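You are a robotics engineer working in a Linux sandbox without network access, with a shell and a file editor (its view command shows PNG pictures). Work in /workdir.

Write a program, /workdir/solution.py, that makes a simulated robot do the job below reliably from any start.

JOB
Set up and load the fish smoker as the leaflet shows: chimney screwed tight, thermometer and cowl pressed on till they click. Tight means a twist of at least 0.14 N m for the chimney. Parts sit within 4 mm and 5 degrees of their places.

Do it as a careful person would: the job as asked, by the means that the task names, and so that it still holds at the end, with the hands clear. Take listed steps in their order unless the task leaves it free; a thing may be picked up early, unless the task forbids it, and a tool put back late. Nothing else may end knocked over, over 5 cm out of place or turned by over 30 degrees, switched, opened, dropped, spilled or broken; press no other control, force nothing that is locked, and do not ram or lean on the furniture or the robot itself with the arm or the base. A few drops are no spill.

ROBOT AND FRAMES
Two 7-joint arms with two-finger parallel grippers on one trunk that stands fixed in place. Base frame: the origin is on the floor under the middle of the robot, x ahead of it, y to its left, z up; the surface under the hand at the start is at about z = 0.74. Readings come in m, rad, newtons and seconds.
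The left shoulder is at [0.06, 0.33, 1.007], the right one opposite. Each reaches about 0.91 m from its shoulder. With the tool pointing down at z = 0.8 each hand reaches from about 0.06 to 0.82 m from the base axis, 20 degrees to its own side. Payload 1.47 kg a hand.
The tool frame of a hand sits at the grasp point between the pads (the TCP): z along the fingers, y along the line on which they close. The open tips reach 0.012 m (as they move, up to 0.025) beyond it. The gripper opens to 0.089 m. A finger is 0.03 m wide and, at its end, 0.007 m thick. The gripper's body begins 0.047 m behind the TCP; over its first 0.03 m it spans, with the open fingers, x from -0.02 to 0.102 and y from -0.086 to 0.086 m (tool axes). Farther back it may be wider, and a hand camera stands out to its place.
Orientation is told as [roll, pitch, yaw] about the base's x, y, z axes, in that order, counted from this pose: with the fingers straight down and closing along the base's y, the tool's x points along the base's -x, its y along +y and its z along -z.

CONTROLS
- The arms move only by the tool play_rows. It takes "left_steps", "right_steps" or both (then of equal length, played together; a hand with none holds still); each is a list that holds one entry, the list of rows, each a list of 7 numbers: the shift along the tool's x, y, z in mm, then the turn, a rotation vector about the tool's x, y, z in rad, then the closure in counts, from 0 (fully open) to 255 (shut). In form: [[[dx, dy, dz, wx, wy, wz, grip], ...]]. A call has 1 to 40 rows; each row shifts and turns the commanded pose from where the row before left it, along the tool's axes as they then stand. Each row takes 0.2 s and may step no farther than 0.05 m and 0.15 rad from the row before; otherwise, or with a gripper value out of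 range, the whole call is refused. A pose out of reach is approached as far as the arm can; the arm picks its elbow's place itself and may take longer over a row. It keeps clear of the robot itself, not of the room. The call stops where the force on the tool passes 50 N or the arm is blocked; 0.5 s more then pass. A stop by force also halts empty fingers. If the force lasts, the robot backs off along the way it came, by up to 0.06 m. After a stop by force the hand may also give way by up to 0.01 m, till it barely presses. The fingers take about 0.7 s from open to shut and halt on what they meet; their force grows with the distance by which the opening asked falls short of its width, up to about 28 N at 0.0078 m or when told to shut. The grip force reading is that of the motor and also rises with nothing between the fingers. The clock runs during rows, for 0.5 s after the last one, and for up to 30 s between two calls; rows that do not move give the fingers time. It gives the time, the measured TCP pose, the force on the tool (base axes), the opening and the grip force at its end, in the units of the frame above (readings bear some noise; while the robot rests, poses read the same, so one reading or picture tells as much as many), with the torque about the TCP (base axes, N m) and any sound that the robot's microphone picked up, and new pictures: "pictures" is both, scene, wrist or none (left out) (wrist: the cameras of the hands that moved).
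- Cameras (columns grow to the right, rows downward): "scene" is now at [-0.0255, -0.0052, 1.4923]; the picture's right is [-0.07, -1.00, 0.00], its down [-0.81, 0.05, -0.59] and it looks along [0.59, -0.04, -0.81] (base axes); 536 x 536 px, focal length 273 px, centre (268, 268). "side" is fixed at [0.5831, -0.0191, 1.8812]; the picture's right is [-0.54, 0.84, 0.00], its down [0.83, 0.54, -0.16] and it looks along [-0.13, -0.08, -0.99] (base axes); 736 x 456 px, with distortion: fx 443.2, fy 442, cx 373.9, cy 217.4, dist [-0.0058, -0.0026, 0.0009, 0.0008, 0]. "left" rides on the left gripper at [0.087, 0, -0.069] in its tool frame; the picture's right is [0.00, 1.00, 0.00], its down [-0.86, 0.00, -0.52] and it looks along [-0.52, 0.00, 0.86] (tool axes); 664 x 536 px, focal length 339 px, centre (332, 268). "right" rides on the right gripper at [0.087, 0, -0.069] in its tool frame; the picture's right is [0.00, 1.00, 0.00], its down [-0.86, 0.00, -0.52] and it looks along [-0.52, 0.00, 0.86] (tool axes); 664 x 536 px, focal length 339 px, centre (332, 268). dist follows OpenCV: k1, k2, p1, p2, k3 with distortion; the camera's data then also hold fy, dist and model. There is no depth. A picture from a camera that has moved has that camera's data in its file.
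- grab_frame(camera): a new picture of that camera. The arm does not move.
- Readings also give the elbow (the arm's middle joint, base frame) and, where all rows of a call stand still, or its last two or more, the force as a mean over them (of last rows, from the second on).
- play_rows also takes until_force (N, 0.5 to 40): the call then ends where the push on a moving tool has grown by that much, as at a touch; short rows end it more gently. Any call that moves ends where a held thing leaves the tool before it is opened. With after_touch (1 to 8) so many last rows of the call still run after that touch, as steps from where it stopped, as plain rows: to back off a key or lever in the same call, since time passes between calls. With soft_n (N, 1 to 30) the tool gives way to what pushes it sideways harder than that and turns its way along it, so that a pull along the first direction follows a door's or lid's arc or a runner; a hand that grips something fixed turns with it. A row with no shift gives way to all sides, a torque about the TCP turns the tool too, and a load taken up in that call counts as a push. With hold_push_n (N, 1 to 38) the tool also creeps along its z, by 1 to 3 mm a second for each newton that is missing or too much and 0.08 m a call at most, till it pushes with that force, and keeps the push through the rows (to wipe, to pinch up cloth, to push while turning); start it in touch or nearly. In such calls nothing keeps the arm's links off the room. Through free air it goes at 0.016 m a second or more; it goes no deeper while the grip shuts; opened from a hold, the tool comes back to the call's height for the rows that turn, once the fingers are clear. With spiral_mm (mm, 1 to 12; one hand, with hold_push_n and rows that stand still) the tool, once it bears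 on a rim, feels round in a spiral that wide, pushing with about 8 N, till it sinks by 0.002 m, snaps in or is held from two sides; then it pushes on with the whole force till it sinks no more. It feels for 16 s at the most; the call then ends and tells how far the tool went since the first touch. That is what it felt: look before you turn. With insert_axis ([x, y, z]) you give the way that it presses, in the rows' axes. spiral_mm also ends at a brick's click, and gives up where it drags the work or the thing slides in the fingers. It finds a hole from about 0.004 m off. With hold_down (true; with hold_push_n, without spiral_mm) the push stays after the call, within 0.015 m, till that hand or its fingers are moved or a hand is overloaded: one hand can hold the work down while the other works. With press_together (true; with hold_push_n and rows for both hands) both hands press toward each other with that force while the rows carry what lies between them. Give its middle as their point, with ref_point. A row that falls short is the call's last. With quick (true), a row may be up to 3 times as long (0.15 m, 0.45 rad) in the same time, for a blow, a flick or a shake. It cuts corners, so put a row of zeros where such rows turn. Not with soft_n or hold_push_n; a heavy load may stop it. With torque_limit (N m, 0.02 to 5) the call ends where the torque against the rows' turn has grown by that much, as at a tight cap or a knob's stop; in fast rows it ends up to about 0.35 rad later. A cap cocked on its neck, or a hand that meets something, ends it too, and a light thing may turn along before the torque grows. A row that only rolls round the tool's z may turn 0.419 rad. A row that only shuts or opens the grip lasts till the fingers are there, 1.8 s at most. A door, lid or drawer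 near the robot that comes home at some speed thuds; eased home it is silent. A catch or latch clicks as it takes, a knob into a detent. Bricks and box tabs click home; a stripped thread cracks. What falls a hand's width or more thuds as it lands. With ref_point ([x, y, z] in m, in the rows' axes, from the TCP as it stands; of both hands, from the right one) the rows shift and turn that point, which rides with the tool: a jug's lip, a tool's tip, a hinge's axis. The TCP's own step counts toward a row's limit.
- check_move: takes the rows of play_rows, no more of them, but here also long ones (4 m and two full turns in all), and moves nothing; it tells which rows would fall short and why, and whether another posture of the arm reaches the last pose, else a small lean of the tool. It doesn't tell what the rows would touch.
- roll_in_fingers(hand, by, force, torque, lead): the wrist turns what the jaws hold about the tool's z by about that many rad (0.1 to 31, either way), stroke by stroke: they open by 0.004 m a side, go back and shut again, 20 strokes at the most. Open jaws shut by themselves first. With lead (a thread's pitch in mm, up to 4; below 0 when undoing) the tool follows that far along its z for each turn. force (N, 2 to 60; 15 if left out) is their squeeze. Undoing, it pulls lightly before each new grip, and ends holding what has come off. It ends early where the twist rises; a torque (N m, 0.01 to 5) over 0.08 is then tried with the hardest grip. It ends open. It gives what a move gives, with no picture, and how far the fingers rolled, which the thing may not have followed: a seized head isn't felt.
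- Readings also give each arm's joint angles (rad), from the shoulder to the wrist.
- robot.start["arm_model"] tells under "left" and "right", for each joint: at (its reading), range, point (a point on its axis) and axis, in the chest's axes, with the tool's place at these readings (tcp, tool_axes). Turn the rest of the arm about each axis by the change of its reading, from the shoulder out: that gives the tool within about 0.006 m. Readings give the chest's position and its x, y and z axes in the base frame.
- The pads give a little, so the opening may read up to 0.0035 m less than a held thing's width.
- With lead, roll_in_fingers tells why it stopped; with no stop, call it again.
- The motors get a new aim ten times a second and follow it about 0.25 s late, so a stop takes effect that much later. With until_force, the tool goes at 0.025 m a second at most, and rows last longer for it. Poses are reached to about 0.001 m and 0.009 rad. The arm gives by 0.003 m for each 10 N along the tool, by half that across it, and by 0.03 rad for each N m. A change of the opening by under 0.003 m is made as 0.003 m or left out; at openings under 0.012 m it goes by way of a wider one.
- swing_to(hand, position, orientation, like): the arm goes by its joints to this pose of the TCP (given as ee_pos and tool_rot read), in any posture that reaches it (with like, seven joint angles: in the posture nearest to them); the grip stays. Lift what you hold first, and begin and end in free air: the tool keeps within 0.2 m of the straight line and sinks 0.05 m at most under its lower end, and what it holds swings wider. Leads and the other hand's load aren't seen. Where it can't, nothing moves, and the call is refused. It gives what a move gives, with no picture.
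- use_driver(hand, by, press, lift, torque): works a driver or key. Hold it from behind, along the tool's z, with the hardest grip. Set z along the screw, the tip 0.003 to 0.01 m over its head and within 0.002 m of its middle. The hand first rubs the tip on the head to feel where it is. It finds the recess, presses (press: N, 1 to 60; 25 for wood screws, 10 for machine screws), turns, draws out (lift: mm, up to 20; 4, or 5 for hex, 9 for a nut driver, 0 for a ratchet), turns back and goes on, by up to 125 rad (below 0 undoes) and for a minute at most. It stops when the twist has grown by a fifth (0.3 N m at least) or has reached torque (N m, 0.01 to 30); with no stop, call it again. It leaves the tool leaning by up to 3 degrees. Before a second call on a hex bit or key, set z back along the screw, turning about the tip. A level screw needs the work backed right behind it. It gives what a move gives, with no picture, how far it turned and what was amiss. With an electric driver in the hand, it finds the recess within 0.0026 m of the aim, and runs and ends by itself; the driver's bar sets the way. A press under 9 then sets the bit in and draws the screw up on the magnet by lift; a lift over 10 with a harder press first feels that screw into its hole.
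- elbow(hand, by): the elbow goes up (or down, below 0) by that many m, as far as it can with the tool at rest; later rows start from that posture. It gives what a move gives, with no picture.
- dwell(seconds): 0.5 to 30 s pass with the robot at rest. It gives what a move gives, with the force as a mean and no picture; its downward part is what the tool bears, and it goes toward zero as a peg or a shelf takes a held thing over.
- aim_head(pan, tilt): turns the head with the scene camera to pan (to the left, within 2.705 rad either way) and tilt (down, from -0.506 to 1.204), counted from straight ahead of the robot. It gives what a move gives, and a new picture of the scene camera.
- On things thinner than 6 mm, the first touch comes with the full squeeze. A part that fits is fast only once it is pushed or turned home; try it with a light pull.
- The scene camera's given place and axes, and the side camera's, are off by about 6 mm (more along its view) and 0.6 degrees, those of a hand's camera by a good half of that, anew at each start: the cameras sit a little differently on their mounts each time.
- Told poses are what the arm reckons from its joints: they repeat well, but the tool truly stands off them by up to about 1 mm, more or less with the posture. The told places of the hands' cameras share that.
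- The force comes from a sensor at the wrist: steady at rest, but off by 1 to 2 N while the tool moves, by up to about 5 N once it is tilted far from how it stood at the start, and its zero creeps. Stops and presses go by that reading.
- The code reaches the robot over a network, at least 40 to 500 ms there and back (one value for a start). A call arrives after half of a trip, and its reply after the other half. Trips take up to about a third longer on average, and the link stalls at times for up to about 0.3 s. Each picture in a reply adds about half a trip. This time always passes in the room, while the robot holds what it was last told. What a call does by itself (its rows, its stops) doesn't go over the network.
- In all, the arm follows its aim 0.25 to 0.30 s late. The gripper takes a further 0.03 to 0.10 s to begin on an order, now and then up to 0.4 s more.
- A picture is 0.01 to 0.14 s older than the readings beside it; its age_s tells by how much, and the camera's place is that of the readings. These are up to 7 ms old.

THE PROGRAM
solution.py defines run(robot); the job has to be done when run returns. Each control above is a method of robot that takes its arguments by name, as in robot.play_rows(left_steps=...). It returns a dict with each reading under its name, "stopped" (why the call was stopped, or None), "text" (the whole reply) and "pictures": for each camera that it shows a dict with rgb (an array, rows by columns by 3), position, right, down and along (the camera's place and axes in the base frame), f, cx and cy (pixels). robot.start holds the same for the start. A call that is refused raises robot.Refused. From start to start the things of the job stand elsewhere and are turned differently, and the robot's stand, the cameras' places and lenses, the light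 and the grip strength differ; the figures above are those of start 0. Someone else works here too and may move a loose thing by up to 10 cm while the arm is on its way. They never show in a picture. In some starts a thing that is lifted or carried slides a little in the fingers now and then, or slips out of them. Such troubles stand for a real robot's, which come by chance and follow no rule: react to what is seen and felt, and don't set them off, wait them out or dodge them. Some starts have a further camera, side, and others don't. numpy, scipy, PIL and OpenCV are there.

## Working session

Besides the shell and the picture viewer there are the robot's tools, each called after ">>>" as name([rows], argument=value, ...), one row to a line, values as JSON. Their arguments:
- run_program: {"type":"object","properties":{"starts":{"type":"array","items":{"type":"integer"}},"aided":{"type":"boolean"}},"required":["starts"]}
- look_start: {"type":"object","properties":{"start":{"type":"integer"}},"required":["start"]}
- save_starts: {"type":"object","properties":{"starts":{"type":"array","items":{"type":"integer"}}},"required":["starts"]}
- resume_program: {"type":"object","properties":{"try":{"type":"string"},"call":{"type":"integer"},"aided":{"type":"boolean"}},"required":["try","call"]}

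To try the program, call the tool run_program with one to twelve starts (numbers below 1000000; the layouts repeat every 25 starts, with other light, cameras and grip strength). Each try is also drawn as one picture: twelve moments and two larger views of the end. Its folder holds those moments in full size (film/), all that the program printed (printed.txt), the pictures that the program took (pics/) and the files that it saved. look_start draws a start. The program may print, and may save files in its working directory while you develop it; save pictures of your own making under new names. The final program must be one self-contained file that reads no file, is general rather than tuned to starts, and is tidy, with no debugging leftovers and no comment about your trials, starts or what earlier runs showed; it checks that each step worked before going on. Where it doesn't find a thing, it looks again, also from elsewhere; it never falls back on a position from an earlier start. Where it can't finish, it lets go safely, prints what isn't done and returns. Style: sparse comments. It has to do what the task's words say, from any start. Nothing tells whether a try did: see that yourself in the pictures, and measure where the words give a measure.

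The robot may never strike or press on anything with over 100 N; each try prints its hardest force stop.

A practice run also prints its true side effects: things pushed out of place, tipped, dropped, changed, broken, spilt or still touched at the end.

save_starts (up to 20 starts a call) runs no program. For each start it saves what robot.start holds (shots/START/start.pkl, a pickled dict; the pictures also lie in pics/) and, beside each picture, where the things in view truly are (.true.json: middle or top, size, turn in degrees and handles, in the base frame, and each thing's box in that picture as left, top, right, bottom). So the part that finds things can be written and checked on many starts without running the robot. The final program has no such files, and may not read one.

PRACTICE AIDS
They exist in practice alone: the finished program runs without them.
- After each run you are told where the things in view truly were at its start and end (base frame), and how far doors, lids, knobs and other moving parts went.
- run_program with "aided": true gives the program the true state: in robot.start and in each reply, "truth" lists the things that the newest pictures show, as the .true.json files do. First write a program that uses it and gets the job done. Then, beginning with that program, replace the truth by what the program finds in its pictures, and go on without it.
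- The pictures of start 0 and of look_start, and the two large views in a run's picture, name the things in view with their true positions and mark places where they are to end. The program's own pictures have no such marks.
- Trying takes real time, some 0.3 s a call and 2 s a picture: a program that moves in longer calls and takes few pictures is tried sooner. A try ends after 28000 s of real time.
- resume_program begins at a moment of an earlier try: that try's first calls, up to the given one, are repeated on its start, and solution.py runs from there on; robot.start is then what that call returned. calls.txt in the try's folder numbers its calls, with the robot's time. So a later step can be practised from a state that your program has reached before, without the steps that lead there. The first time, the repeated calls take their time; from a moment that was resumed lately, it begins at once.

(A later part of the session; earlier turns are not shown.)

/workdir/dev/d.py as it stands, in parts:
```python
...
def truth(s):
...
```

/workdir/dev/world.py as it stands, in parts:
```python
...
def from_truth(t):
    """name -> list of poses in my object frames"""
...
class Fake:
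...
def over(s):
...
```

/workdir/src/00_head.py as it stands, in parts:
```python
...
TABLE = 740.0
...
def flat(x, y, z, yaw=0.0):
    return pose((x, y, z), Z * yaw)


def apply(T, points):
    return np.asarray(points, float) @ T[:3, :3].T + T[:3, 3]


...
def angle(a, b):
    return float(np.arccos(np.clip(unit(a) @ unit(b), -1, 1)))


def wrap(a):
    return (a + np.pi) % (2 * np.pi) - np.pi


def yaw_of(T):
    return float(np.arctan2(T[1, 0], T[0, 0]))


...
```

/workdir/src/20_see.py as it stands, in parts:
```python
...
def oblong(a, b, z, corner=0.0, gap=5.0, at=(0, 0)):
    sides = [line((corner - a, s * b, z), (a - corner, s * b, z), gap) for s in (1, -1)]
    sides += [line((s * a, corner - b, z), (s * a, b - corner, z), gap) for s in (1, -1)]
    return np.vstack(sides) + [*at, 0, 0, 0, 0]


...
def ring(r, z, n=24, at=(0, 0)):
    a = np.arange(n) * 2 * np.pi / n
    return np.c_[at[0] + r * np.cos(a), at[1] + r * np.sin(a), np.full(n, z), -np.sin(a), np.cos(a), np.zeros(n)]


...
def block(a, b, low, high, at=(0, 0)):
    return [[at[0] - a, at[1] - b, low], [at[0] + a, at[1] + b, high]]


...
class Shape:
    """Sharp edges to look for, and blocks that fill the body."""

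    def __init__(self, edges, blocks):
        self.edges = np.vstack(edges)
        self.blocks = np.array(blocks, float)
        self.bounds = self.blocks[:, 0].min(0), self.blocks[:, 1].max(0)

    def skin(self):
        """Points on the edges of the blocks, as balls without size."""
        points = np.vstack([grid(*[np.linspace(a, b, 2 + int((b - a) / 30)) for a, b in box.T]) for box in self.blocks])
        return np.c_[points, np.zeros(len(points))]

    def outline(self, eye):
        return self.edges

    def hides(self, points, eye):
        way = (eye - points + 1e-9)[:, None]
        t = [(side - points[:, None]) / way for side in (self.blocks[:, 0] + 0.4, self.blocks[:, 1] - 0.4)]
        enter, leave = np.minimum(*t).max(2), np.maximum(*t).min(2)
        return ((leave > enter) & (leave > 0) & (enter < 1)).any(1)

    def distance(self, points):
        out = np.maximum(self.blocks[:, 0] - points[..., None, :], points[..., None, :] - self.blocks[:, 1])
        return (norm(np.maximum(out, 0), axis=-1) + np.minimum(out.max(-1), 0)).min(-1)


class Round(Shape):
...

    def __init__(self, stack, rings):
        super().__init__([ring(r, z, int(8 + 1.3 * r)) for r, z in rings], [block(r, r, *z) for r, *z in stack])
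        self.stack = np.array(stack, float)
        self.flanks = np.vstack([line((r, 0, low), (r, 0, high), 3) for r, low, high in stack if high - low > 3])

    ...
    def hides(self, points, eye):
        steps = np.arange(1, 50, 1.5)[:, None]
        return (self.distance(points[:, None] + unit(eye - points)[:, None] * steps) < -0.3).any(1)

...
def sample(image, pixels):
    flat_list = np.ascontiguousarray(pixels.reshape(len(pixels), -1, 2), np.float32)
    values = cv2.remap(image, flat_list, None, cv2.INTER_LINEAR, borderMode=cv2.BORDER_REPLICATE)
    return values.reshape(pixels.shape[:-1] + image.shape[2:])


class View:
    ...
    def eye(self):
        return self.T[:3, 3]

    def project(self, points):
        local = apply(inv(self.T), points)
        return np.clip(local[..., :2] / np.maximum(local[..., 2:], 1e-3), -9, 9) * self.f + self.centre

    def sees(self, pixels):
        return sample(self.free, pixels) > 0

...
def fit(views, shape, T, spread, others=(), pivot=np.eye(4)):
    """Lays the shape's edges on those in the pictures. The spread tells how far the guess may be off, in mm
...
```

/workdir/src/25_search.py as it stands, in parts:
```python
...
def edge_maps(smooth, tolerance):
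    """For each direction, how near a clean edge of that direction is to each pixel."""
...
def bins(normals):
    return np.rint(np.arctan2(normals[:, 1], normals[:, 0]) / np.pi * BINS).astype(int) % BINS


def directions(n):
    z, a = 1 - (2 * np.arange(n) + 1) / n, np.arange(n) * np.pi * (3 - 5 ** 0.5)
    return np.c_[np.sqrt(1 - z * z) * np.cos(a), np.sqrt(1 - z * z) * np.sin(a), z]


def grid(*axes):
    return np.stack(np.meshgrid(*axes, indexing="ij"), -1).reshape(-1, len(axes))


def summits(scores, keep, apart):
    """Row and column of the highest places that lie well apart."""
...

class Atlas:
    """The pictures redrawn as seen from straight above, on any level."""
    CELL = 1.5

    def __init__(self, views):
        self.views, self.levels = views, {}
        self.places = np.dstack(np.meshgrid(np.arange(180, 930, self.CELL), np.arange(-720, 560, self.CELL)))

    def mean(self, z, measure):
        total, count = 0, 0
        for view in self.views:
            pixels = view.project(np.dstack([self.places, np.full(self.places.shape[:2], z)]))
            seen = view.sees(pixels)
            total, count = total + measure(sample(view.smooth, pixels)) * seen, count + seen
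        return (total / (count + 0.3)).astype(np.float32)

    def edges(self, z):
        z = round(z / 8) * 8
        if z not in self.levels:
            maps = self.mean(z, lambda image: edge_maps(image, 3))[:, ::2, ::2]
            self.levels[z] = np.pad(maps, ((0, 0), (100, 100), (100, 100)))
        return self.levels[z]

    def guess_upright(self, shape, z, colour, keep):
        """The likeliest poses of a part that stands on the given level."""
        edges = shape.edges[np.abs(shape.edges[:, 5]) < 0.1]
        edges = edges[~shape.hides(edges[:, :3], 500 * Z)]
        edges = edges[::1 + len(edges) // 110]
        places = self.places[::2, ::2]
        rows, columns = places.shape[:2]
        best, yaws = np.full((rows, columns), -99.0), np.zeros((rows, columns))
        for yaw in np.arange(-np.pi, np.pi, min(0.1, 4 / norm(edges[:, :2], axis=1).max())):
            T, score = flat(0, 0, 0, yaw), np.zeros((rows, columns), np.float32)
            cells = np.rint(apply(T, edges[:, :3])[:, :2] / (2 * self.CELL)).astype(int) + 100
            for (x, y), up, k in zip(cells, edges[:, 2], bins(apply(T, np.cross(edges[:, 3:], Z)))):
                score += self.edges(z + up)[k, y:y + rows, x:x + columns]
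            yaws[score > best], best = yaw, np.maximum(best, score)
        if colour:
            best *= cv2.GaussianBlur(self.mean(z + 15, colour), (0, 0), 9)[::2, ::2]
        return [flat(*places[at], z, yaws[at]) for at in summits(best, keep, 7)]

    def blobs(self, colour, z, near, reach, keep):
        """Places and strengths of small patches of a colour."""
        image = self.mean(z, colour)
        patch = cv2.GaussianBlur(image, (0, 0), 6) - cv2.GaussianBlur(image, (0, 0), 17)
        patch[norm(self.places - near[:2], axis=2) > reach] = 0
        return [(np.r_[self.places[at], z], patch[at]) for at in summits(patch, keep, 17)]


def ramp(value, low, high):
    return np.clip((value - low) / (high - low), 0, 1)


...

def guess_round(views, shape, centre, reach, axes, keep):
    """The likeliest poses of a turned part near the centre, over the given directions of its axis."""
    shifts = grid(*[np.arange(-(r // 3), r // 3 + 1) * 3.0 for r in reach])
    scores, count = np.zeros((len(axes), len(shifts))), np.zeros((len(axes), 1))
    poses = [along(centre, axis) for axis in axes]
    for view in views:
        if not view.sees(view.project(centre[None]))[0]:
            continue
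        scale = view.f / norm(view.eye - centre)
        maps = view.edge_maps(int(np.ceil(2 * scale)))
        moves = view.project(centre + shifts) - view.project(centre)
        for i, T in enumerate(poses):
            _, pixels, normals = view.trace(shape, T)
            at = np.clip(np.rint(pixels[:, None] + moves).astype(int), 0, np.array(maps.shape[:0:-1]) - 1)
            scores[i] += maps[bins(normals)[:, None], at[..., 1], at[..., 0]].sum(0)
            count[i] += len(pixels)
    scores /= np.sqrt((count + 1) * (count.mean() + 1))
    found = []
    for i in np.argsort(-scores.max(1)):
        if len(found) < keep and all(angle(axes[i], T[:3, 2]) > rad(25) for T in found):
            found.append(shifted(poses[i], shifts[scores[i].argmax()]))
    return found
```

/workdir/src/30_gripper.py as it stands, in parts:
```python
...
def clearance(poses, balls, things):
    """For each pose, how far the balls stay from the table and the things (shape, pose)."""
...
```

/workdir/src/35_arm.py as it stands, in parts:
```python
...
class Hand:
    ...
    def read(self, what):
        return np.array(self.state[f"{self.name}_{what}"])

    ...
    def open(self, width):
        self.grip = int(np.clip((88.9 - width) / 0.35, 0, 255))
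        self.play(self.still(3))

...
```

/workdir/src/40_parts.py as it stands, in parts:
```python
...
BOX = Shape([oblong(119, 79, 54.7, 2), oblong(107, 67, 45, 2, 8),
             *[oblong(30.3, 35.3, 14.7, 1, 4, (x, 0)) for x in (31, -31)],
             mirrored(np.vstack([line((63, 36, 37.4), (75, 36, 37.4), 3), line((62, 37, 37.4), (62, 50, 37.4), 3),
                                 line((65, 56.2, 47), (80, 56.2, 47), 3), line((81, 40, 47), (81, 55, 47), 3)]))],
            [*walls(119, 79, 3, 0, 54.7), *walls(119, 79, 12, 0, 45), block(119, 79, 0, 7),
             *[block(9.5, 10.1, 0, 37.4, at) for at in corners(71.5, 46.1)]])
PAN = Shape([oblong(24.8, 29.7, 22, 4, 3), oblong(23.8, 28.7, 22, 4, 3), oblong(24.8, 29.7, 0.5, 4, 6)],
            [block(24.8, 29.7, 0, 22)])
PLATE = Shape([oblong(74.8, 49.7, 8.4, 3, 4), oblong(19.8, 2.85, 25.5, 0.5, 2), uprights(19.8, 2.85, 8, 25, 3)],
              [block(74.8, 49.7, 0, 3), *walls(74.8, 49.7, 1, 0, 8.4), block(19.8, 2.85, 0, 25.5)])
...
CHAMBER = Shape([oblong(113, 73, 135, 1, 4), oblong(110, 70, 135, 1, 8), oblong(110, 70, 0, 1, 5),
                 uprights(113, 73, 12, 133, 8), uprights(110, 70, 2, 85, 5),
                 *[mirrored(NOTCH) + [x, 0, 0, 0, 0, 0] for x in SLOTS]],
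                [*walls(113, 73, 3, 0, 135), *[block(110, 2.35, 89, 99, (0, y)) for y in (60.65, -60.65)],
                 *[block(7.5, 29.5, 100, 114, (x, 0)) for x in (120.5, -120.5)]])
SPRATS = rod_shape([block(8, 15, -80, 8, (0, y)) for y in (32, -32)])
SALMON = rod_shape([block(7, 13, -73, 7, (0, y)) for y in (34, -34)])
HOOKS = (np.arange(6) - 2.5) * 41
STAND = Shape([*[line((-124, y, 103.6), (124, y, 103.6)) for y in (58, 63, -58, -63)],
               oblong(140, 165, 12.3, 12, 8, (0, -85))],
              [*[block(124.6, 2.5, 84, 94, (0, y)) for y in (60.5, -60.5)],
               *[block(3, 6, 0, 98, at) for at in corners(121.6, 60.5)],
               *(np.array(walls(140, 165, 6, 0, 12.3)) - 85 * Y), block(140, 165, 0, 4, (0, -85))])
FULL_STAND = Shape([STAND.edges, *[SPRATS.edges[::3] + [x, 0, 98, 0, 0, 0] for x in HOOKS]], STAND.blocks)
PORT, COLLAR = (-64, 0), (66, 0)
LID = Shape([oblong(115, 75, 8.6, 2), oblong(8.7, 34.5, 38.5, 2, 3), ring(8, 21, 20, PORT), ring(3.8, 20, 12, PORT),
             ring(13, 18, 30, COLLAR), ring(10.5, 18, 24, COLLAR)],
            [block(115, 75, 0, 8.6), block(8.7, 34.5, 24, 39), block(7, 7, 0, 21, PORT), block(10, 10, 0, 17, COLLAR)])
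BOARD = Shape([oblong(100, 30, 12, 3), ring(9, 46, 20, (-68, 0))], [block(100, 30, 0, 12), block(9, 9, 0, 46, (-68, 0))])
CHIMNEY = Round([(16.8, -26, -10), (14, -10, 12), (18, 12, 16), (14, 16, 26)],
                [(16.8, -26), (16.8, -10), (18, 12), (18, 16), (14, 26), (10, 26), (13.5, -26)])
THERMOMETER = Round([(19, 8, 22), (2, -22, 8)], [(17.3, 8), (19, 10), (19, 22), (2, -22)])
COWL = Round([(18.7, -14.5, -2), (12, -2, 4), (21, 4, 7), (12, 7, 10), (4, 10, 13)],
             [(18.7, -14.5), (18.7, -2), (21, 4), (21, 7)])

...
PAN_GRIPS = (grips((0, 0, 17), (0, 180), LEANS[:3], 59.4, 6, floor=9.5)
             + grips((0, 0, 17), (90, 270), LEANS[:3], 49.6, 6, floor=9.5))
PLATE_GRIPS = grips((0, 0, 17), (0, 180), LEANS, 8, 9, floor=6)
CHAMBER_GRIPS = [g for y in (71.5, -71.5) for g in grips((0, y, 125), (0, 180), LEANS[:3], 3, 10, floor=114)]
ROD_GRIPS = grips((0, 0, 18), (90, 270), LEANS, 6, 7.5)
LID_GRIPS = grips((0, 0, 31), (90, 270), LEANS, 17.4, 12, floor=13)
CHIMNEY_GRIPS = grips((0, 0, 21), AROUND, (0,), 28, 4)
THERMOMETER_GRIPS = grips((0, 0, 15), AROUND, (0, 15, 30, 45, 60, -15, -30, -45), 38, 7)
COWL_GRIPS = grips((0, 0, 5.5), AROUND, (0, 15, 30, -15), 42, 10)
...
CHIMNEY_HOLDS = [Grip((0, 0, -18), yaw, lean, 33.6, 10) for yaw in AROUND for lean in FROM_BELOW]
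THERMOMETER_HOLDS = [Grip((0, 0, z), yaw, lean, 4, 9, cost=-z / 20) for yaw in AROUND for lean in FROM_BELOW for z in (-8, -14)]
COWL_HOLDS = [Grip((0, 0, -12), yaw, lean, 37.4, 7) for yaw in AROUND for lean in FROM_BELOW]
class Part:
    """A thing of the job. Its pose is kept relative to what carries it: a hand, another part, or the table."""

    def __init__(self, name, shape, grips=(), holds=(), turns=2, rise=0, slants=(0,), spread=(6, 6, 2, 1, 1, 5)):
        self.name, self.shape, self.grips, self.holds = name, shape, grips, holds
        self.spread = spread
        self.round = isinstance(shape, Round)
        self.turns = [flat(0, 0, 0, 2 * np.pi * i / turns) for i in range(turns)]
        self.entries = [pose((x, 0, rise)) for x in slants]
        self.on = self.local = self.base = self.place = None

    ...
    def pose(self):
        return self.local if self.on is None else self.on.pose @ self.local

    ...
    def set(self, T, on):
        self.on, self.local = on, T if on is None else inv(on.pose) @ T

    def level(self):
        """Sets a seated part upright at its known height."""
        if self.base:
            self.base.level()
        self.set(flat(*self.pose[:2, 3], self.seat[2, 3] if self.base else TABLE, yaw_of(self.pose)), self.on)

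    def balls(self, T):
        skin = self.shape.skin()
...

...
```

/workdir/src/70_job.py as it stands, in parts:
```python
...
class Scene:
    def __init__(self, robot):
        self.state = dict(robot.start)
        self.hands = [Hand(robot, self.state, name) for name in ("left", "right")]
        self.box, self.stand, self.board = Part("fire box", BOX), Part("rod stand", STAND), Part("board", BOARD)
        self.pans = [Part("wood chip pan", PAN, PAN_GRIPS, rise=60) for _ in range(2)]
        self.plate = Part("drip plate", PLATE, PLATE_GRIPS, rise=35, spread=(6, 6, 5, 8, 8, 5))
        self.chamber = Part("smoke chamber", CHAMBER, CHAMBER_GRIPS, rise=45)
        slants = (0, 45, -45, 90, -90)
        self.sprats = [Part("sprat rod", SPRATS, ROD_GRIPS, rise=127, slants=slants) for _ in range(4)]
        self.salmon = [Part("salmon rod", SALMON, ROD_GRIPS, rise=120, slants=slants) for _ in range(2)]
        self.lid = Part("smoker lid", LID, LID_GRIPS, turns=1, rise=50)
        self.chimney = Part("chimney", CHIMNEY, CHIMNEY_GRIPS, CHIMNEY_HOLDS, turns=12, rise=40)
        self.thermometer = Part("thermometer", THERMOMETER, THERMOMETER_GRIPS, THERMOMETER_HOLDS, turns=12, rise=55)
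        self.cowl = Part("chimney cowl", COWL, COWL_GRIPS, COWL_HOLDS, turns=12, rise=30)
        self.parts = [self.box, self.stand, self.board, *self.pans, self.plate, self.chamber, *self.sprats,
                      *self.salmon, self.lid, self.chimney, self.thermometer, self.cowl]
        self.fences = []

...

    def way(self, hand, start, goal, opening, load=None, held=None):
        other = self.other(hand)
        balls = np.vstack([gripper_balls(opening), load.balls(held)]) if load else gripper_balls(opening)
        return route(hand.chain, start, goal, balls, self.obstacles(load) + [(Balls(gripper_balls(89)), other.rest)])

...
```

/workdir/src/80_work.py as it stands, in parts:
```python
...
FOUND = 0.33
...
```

View /tmp/a.png

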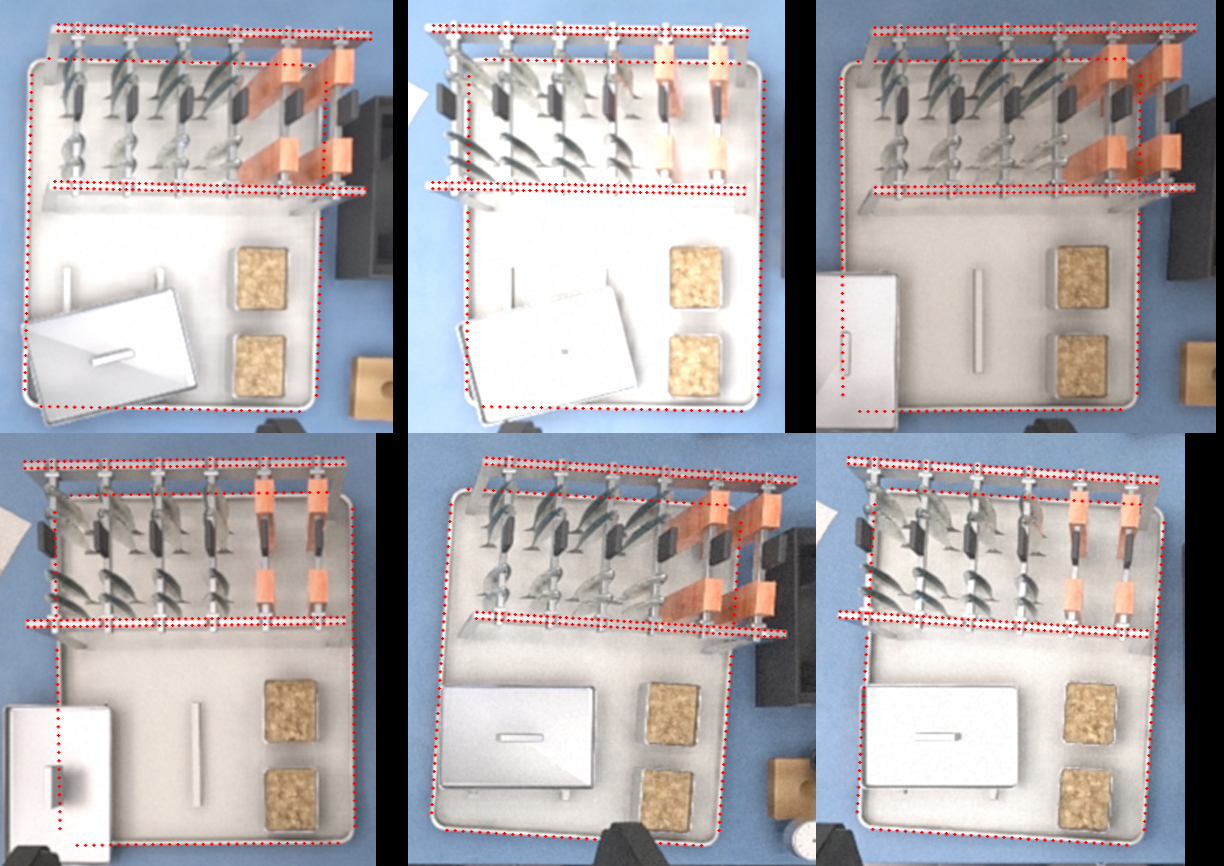

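```bash
cd /workdir && python - <<'E'
s=open('src/25_search.py').read()
a=s.index("class Atlas");b=s.index("def ramp")
s=s[:a]+'''class Atlas:
    """The pictures redrawn as seen from straight above, on any level."""
    CELL, RIM = 3.0, 100

    def __init__(self, views):
        self.views, self.layers = views, {}
        self.fine = np.dstack(np.meshgrid(np.arange(180, 930, self.CELL / 2), np.arange(-720, 560, self.CELL / 2)))
        self.places = self.fine[::2, ::2]

    def layer(self, z, colour=None):
        """The share of a colour, or the edge maps, with an empty rim all round."""
        z = round(z / 8) * 8
        if (z, colour) not in self.layers:
            total, count = 0, 0.3
            for view in self.views:
                pixels = view.project(np.dstack([self.fine, np.full(self.fine.shape[:2], z)]))
                image, seen = sample(view.smooth, pixels), view.sees(pixels)
                total, count = total + (colour(image)[None] if colour else edge_maps(image, 3)) * seen, count + seen
            self.layers[z, colour] = np.pad((total / count)[:, ::2, ::2].astype(np.float32), [(0, 0)] + [(self.RIM,) * 2] * 2)
        return self.layers[z, colour]

    def guess_upright(self, shape, z, keep):
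        """The likeliest poses of a part that stands on the given level."""
        edges = shape.edges[np.abs(shape.edges[:, 5]) < 0.1]
        edges = edges[~shape.hides(edges[:, :3], 500 * Z)]
        edges = edges[::1 + len(edges) // 110]
        rows, columns = self.places.shape[:2]

        def total(T, points, colour, kinds):
            cells = np.rint(apply(T, points)[:, :2] / self.CELL).astype(int) + self.RIM
            return sum(self.layer(z + up, colour)[k, y:y + rows, x:x + columns]
                       for (x, y), up, k in zip(cells, points[:, 2], kinds)) / len(points)

        best, yaws = np.full((rows, columns), -9.0), np.zeros((rows, columns))
        for yaw in np.arange(-np.pi, np.pi, min(0.1, 4 / norm(edges[:, :2], axis=1).max())):
            T = flat(0, 0, 0, yaw)
            score = total(T, edges[:, :3], None, bins(apply(T, np.cross(edges[:, 3:], Z))))
            if shape.colour:
                score += 0.15 * total(T, shape.marks, shape.colour, itertools.repeat(0))
            yaws[score > best], best = yaw, np.maximum(best, score)
        return [flat(*self.places[at], z, yaws[at]) for at in summits(best, keep, 7)]

    def blobs(self, colour, z, allowed, keep):
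        """Places of small patches of a colour."""
        image = self.layer(z, colour)[0, self.RIM:-self.RIM, self.RIM:-self.RIM]
        patch = (cv2.GaussianBlur(image, (0, 0), 3) - cv2.GaussianBlur(image, (0, 0), 8.5)) * allowed
        return [np.r_[self.places[at], z] for at in summits(patch, keep, 9) if patch[at] > max(0.1, 0.6 * patch.max())]


def tint(views, colour, points):
    """How much of the colour shows at the points."""
    shares = [colour(sample(view.smooth, pixels))[view.sees(pixels)] for view in views for pixels in [view.project(points)]]
    return float(np.concatenate([*shares, [0]]).mean())


'''+s[b:]
# colours move in front of the shapes' use
open('src/25_search.py','w').write(s)

s=open('src/20_see.py').read()
s=s.replace('''    """Sharp edges to look for, and blocks that fill the body."""

    def __init__(self, edges, blocks):
        self.edges = np.vstack(edges)
''','''    """Sharp edges to look for, blocks that fill the body, and marks at which a colour shows."""

    def __init__(self, edges, blocks, colour=None, marks=()):
        self.edges, self.colour, self.marks = np.vstack(edges), colour, np.array(marks, float)
''')
s=s.replace('''    def __init__(self, stack, rings):
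        super().__init__([ring(r, z, int(8 + 1.3 * r)) for r, z in rings], [block(r, r, *z) for r, *z in stack])
''','''    def __init__(self, stack, rings, colour, marks):
        super().__init__([ring(r, z, int(8 + 1.3 * r)) for r, z in rings], [block(r, r, *z) for r, *z in stack], colour, marks)
''')
open('src/20_see.py','w').write(s)

s=open('src/40_parts.py').read()
s=s.replace('''FULL_STAND = Shape([STAND.edges, *[SPRATS.edges[::3] + [x, 0, 98, 0, 0, 0] for x in HOOKS]], STAND.blocks)
''','')
s=s.replace("block(140, 165, 0, 4, (0, -85))])","block(140, 165, 0, 4, (0, -85))],\n              black, grid(HOOKS, (-6, 6), [116]))")
s=s.replace("oblong(140, 165, 12.3, 12, 8, (0, -85))","oblong(141, 166, 12.3, 12, 8, (0, -85))")
s=s.replace("            [block(24.8, 29.7, 0, 22)])","            [block(24.8, 29.7, 0, 22)], wood, grid((-15, 0, 15), (-20, 0, 20), [20]))")
s=s.replace("block(9, 9, 0, 46, (-68, 0))])","block(9, 9, 0, 46, (-68, 0))],\n              wood, grid(range(-92, 93, 23), (-23, 23), [12]))")
s=s.replace("(10, 26), (13.5, -26)])","(10, 26), (13.5, -26)],\n                black, grid((-8, 8), (-8, 8), (-20, 0, 20)))")
s=s.replace("(19, 22), (2, -22)])","(19, 22), (2, -22)],\n                    steel, grid((-11, 0, 11), (-11, 0, 11), [15]))")
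s=s.replace("(21, 4), (21, 7)])","(21, 4), (21, 7)], brass, grid((-11, 0, 11), (-11, 0, 11), (-8, 5)))")
open('src/40_parts.py','w').write(s)
E
cat > src/65_find.py <<'E'


# ---------------------------------------------------------------- finding

def likeness(views, shape, T, score):
    return score + (0.3 * tint(views, shape.colour, apply(T, shape.marks)) if shape.colour else 0)


def find_upright(atlas, part, levels, twins):
    """The best pose of a part on one of the levels, away from its twins, and the share of its edges seen."""
    guesses = [T for z in levels for T in atlas.guess_upright(part.shape, z, 4 + len(twins))
               if all(norm(T[:3, 3] - twin[:3, 3]) > 35 for twin in twins)]
    if len(part.turns) == 1:
        guesses += [T @ flat(0, 0, 0, np.pi) for T in guesses]
    fits = [fit(atlas.views, part.shape, T, part.spread) for T in guesses]
    return max(fits, key=lambda found: likeness(atlas.views, part.shape, *found))


def find_round(views, part, centres, reach, things):
    """The best pose of a turned part that lies near one of the centres and rests on something."""
    def merit(found):
        room = clearance(found[0], part.balls(np.eye(4)), things)[0]
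        return likeness(views, part.shape, *found) - 0.02 * max(0, abs(room) - 4)

    fits = [fit(views, part.shape, T, (4, 4, 4, 12, 12, 0), things)
            for centre in centres for T in guess_round(views, part.shape, centre, reach, 4)]
    fits = [fit(views, part.shape, T, (2, 2, 2, 5, 5, 0), things) for T, _ in sorted(fits, key=merit)[-3:]]
    return max(fits, key=merit, default=(None, 0.0))
E
python - <<'E'
s=open('/workdir/src/25_search.py').read()
s=s.replace('''def guess_round(views, shape, centre, reach, axes, keep):
    """The likeliest poses of a turned part near the centre, over the given directions of its axis."""
''','''def guess_round(views, shape, centre, reach, keep):
    """The likeliest poses of a turned part near the centre."""
    axes = np.vstack([Z, -Z, directions(130)])
''')
open('/workdir/src/25_search.py','w').write(s)
s=open('/workdir/src/20_see.py').read()
s=s.replace('''    def outline(self, eye):
        r, z = self.flanks''','''    def skin(self):
        points = np.vstack([ring(r, z, 16)[:, :3] for r, *ends in self.stack for z in ends])
        return np.c_[points, np.zeros(len(points))]

    def outline(self, eye):
        r, z = self.flanks''')
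open('/workdir/src/20_see.py','w').write(s)
E
python - <<'E'
s=open('/workdir/src/70_job.py').read()
a=s.index("        self.box, self.stand");b=s.index("        self.parts = [")
s=s[:a]+'''        self.box = Part("fire box", BOX)
        self.stand, self.board = Part("rod stand", STAND, turns=1), Part("board", BOARD, turns=1)
        self.pans = [Part("wood chip pan", PAN, PAN_GRIPS, floor=4, rise=60) for _ in range(2)]
        self.plate = Part("drip plate", PLATE, PLATE_GRIPS, floor=10, rise=35, spread=(8, 8, 8, 8, 8, 5))
        self.chamber = Part("smoke chamber", CHAMBER, CHAMBER_GRIPS, floor=4, rise=45)
        rod = dict(rise=125, slants=(0, 45, -45, 90, -90), spread=(7, 7, 1.5, 0.3, 2, 3))
        self.sprats = [Part("sprat rod", SPRATS, ROD_GRIPS, **rod) for _ in range(4)]
        self.salmon = [Part("salmon rod", SALMON, ROD_GRIPS, **rod) for _ in range(2)]
        self.lid = Part("smoker lid", LID, LID_GRIPS, turns=1, floor=4, rise=50)
        fitting = dict(turns=12, spread=(5, 5, 4, 8, 8, 0))
        self.chimney = Part("chimney", CHIMNEY, CHIMNEY_GRIPS, CHIMNEY_HOLDS, rise=40, **fitting)
        self.thermometer = Part("thermometer", THERMOMETER, THERMOMETER_GRIPS, THERMOMETER_HOLDS, rise=55, **fitting)
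        self.cowl = Part("chimney cowl", COWL, COWL_GRIPS, COWL_HOLDS, rise=30, **fitting)
'''+s[b:]
s=s.replace('''    def way(self, hand,''','''    def locate(self, atlas, part):
        """Searches the overview for a part that is in no hand; tells whether it was found."""
        if part.round:
            things = self.things(part, *[hand.load for hand in self.hands])
            places = np.dstack([atlas.places, np.full(atlas.places.shape[:2], TABLE + 8)])
            allowed = norm(places - self.board.pose[:3, 3], axis=2) < 300
            for shape, T in things:
                local = apply(inv(T), places)[..., :2]
                if shape in (BOX, CHAMBER, LID):
                    allowed &= ((local < shape.bounds[0][:2] - 5) | (local > shape.bounds[1][:2] + 5)).any(2)
            centres = atlas.blobs(part.shape.colour, TABLE + 25, allowed, 4)
            T, score = find_round(atlas.views, part, centres, (18, 18, 15), things)
        else:
            twins = [p.pose for p in self.parts if p.shape is part.shape and p is not part and p.local is not None]
            T, score = find_upright(atlas, part, [TABLE + part.floor], twins)
        self.log("locate", part, atlas.views, T, score)
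        if score > FOUND:
            part.set(T, None)
        return score > FOUND

    def way(self, hand,''')
open('/workdir/src/70_job.py','w').write(s)
s=open('/workdir/src/40_parts.py').read()
s=s.replace("turns=2, rise=0, slants=(0,), spread=(6, 6, 2, 1, 1, 5)):","turns=2, floor=0, rise=0, slants=(0,),\n                 spread=(8, 8, 3, 1, 1, 5)):").replace("        self.spread = spread\n","        self.floor, self.spread = floor, spread\n")
open('/workdir/src/40_parts.py','w').write(s)
E
cd dev; cat > t1.py <<'E'
from world import *
Scene.log=lambda s,k,p,v,T,sc: s.__dict__.update(sc=sc)
for s in map(int,sys.argv[1:]):
    o=over(s)
    if not o: continue
    t0=time.time();A=Atlas(o['views']);P=from_truth(truth(s));R=P['sprat rod']+P['salmon rod'];c=np.mean([r[:3,3] for r in R],0);P['rod stand']=[flat(c[0],c[1],740,yaw_of(R[0]))];P['board']=P.get('fittings holder',[])
    out=f"{s:2d} ";J=Scene(Fake(o['start']))
    for p in J.parts:
        if p.shape in (SPRATS,SALMON): continue
        J.locate(A,p)
        if p.local is None: out+=f"| {p.name} NONE";continue
        U=min(P.get(p.name) or [np.eye(4)],key=lambda U:norm(p.pose[:3,3]-U[:3,3]))
        a=np.degrees(angle(p.pose[:3,2],Z))-np.degrees(angle(U[:3,2],Z)) if p.round else np.degrees(wrap((yaw_of(p.pose)-yaw_of(U))*len(p.turns))/len(p.turns))
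        out+=f"|{p.name.split()[-1][:4]} {J.sc*100:.0f} {norm(p.pose[:3,3]-U[:3,3]):.0f} {a:.0f}"
        if p is J.chimney: t1=time.time()
    pickle.dump([p.local for p in J.parts],open(f'/tmp/found{s}.pkl','wb'))
    print(out,round(t1-t0),round(time.time()-t0),flush=True)
E
python t1.py 0 2 4 6 8 10 12 14 16 18 20 22 > /tmp/o1.txt & python t1.py 1 3 7 9 11 15 17 19 21 23 24 >/tmp/o2.txt; wait; cat /tmp/o1.txt /tmp/o2.txt
```

```text
 0 |box 56 3 -1|stan 53 3 -0|boar 61 840 -93|pan 59 4 0|pan 57 3 2|plat 63 6 -1|cham 48 4 0|lid 59 4 0|chim 40 5 0|ther 44 6 -0|cowl 51 4 1 29 45
 2 |box 48 7 -0|stan 52 4 0|boar 38 7 -180|pan 52 4 0|pan 50 5 0|plat 53 5 -0|cham 57 5 -0|lid 58 5 -0| chimney NONE|ther 38 119 -102|cowl 46 5 2 -16 56
 4 |box 51 3 0|stan 60 4 -0|boar 46 857 -85|pan 60 3 -0|pan 59 3 1|plat 76 5 -0|cham 43 3 -0|lid 50 2 -0|chim 37 4 -2|ther 51 5 4|cowl 46 4 1 27 44
 6 |box 57 2 -1|stan 45 1 0|boar 59 3 -1|pan 55 3 -0|pan 50 4 -0|plat 59 5 0|cham 55 3 0|lid 60 5 0|chim 43 4 0|ther 48 7 2|cowl 63 6 1 23 35
 1 |box 49 4 0|stan 53 3 -0|boar 46 6 -0|pan 53 5 -0|pan 53 4 0|plat 59 12 -0|cham 53 4 -0|lid 61 3 0|chim 38 11 -3|ther 38 4 0|cowl 49 4 3 32 52
 3 |box 47 4 -0|stan 47 6 -0|boar 41 4 -0|pan 54 2 0|pan 53 2 -0|plat 56 9 -0|cham 59 2 -0|lid 65 2 -0| chimney NONE|ther 42 4 23|cowl 43 3 -2 -20 48
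 7 |box 55 2 0|stan 45 2 -1|boar 48 2 -0|pan 63 3 1|pan 60 4 -0|plat 68 2 -0|cham 47 2 0|lid 55 3 0|chim 53 2 1|ther 54 6 8|cowl 55 3 1 21 38
 9 |box 61 2 -0|stan 63 3 -0|boar 61 4 -0|pan 64 2 0|pan 62 1 0|plat 67 9 1|cham 53 3 0|lid 63 2 0|chim 48 3 -1|ther 57 2 -1|cowl 62 2 1 27 41
11 |box 57 4 0|stan 50 5 1|boar 52 3 -0|pan 65 4 0|pan 60 4 0|plat 63 7 0|cham 56 2 0|lid 63 1 1|chim 47 5 2|ther 51 9 19|cowl 57 5 3 19 27
15 |box 52 1 -0|stan 47 5 -1|boar 41 4 -1|pan 64 4 -0|pan 62 3 -0|plat 60 12 -0|cham 52 3 -0|lid 59 4 -0|chim 44 1 2|ther 48 5 9|cowl 45 2 -1 17 33
17 |box 61 2 0|stan 55 3 0|boar 66 2 0|pan 68 2 0|pan 68 2 0|plat 66 2 0|cham 51 1 -0|lid 62 1 -0|chim 60 1 0|ther 60 1 -1|cowl 66 1 1 23 39
19 |box 53 1 -0|stan 57 3 -0|boar 47 4 0|pan 65 4 -0|pan 62 4 -1|plat 61 10 -1|cham 43 3 0|lid 55 3 -0|chim 39 4 0|ther 57 5 8|cowl 56 2 4 20 35
21 |box 59 2 0|stan 55 3 0|boar 49 3 0|pan 61 2 1|pan 59 1 1|plat 62 5 -1|cham 58 3 -0|lid 60 3 -0|chim 37 2 1|ther 46 2 2|cowl 55 3 1 22 35
23 |box 54 2 0|stan 59 2 -0|boar 55 815 -100|pan 60 2 -0|pan 58 5 -0|plat 67 5 -0|cham 51 2 -0|lid 51 2 -1|chim 49 5 -0|ther 51 2 -3|cowl 56 5 4 14 25
24 |box 63 2 -1|stan 55 3 0|boar 61 3 0|pan 67 3 0|pan 65 2 -0|plat 65 8 0|cham 58 2 0|lid 53 2 0|chim 58 2 0|ther 47 3 6|cowl 57 2 1 17 33Traceback (most recent call last):
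  File "/workdir/dev/t1.py", line 10, in <module>
    J.locate(A,p)
    ~~~~~~~~^^^^^
  File "/workdir/src/70_job.py", line 40, in locate
    allowed = norm(places - self.board.pose[:3, 3], axis=2) < 300
                            ~~~~~~~~~~~~~~~^^^^^^^
TypeError: 'NoneType' object is not subscriptable
```

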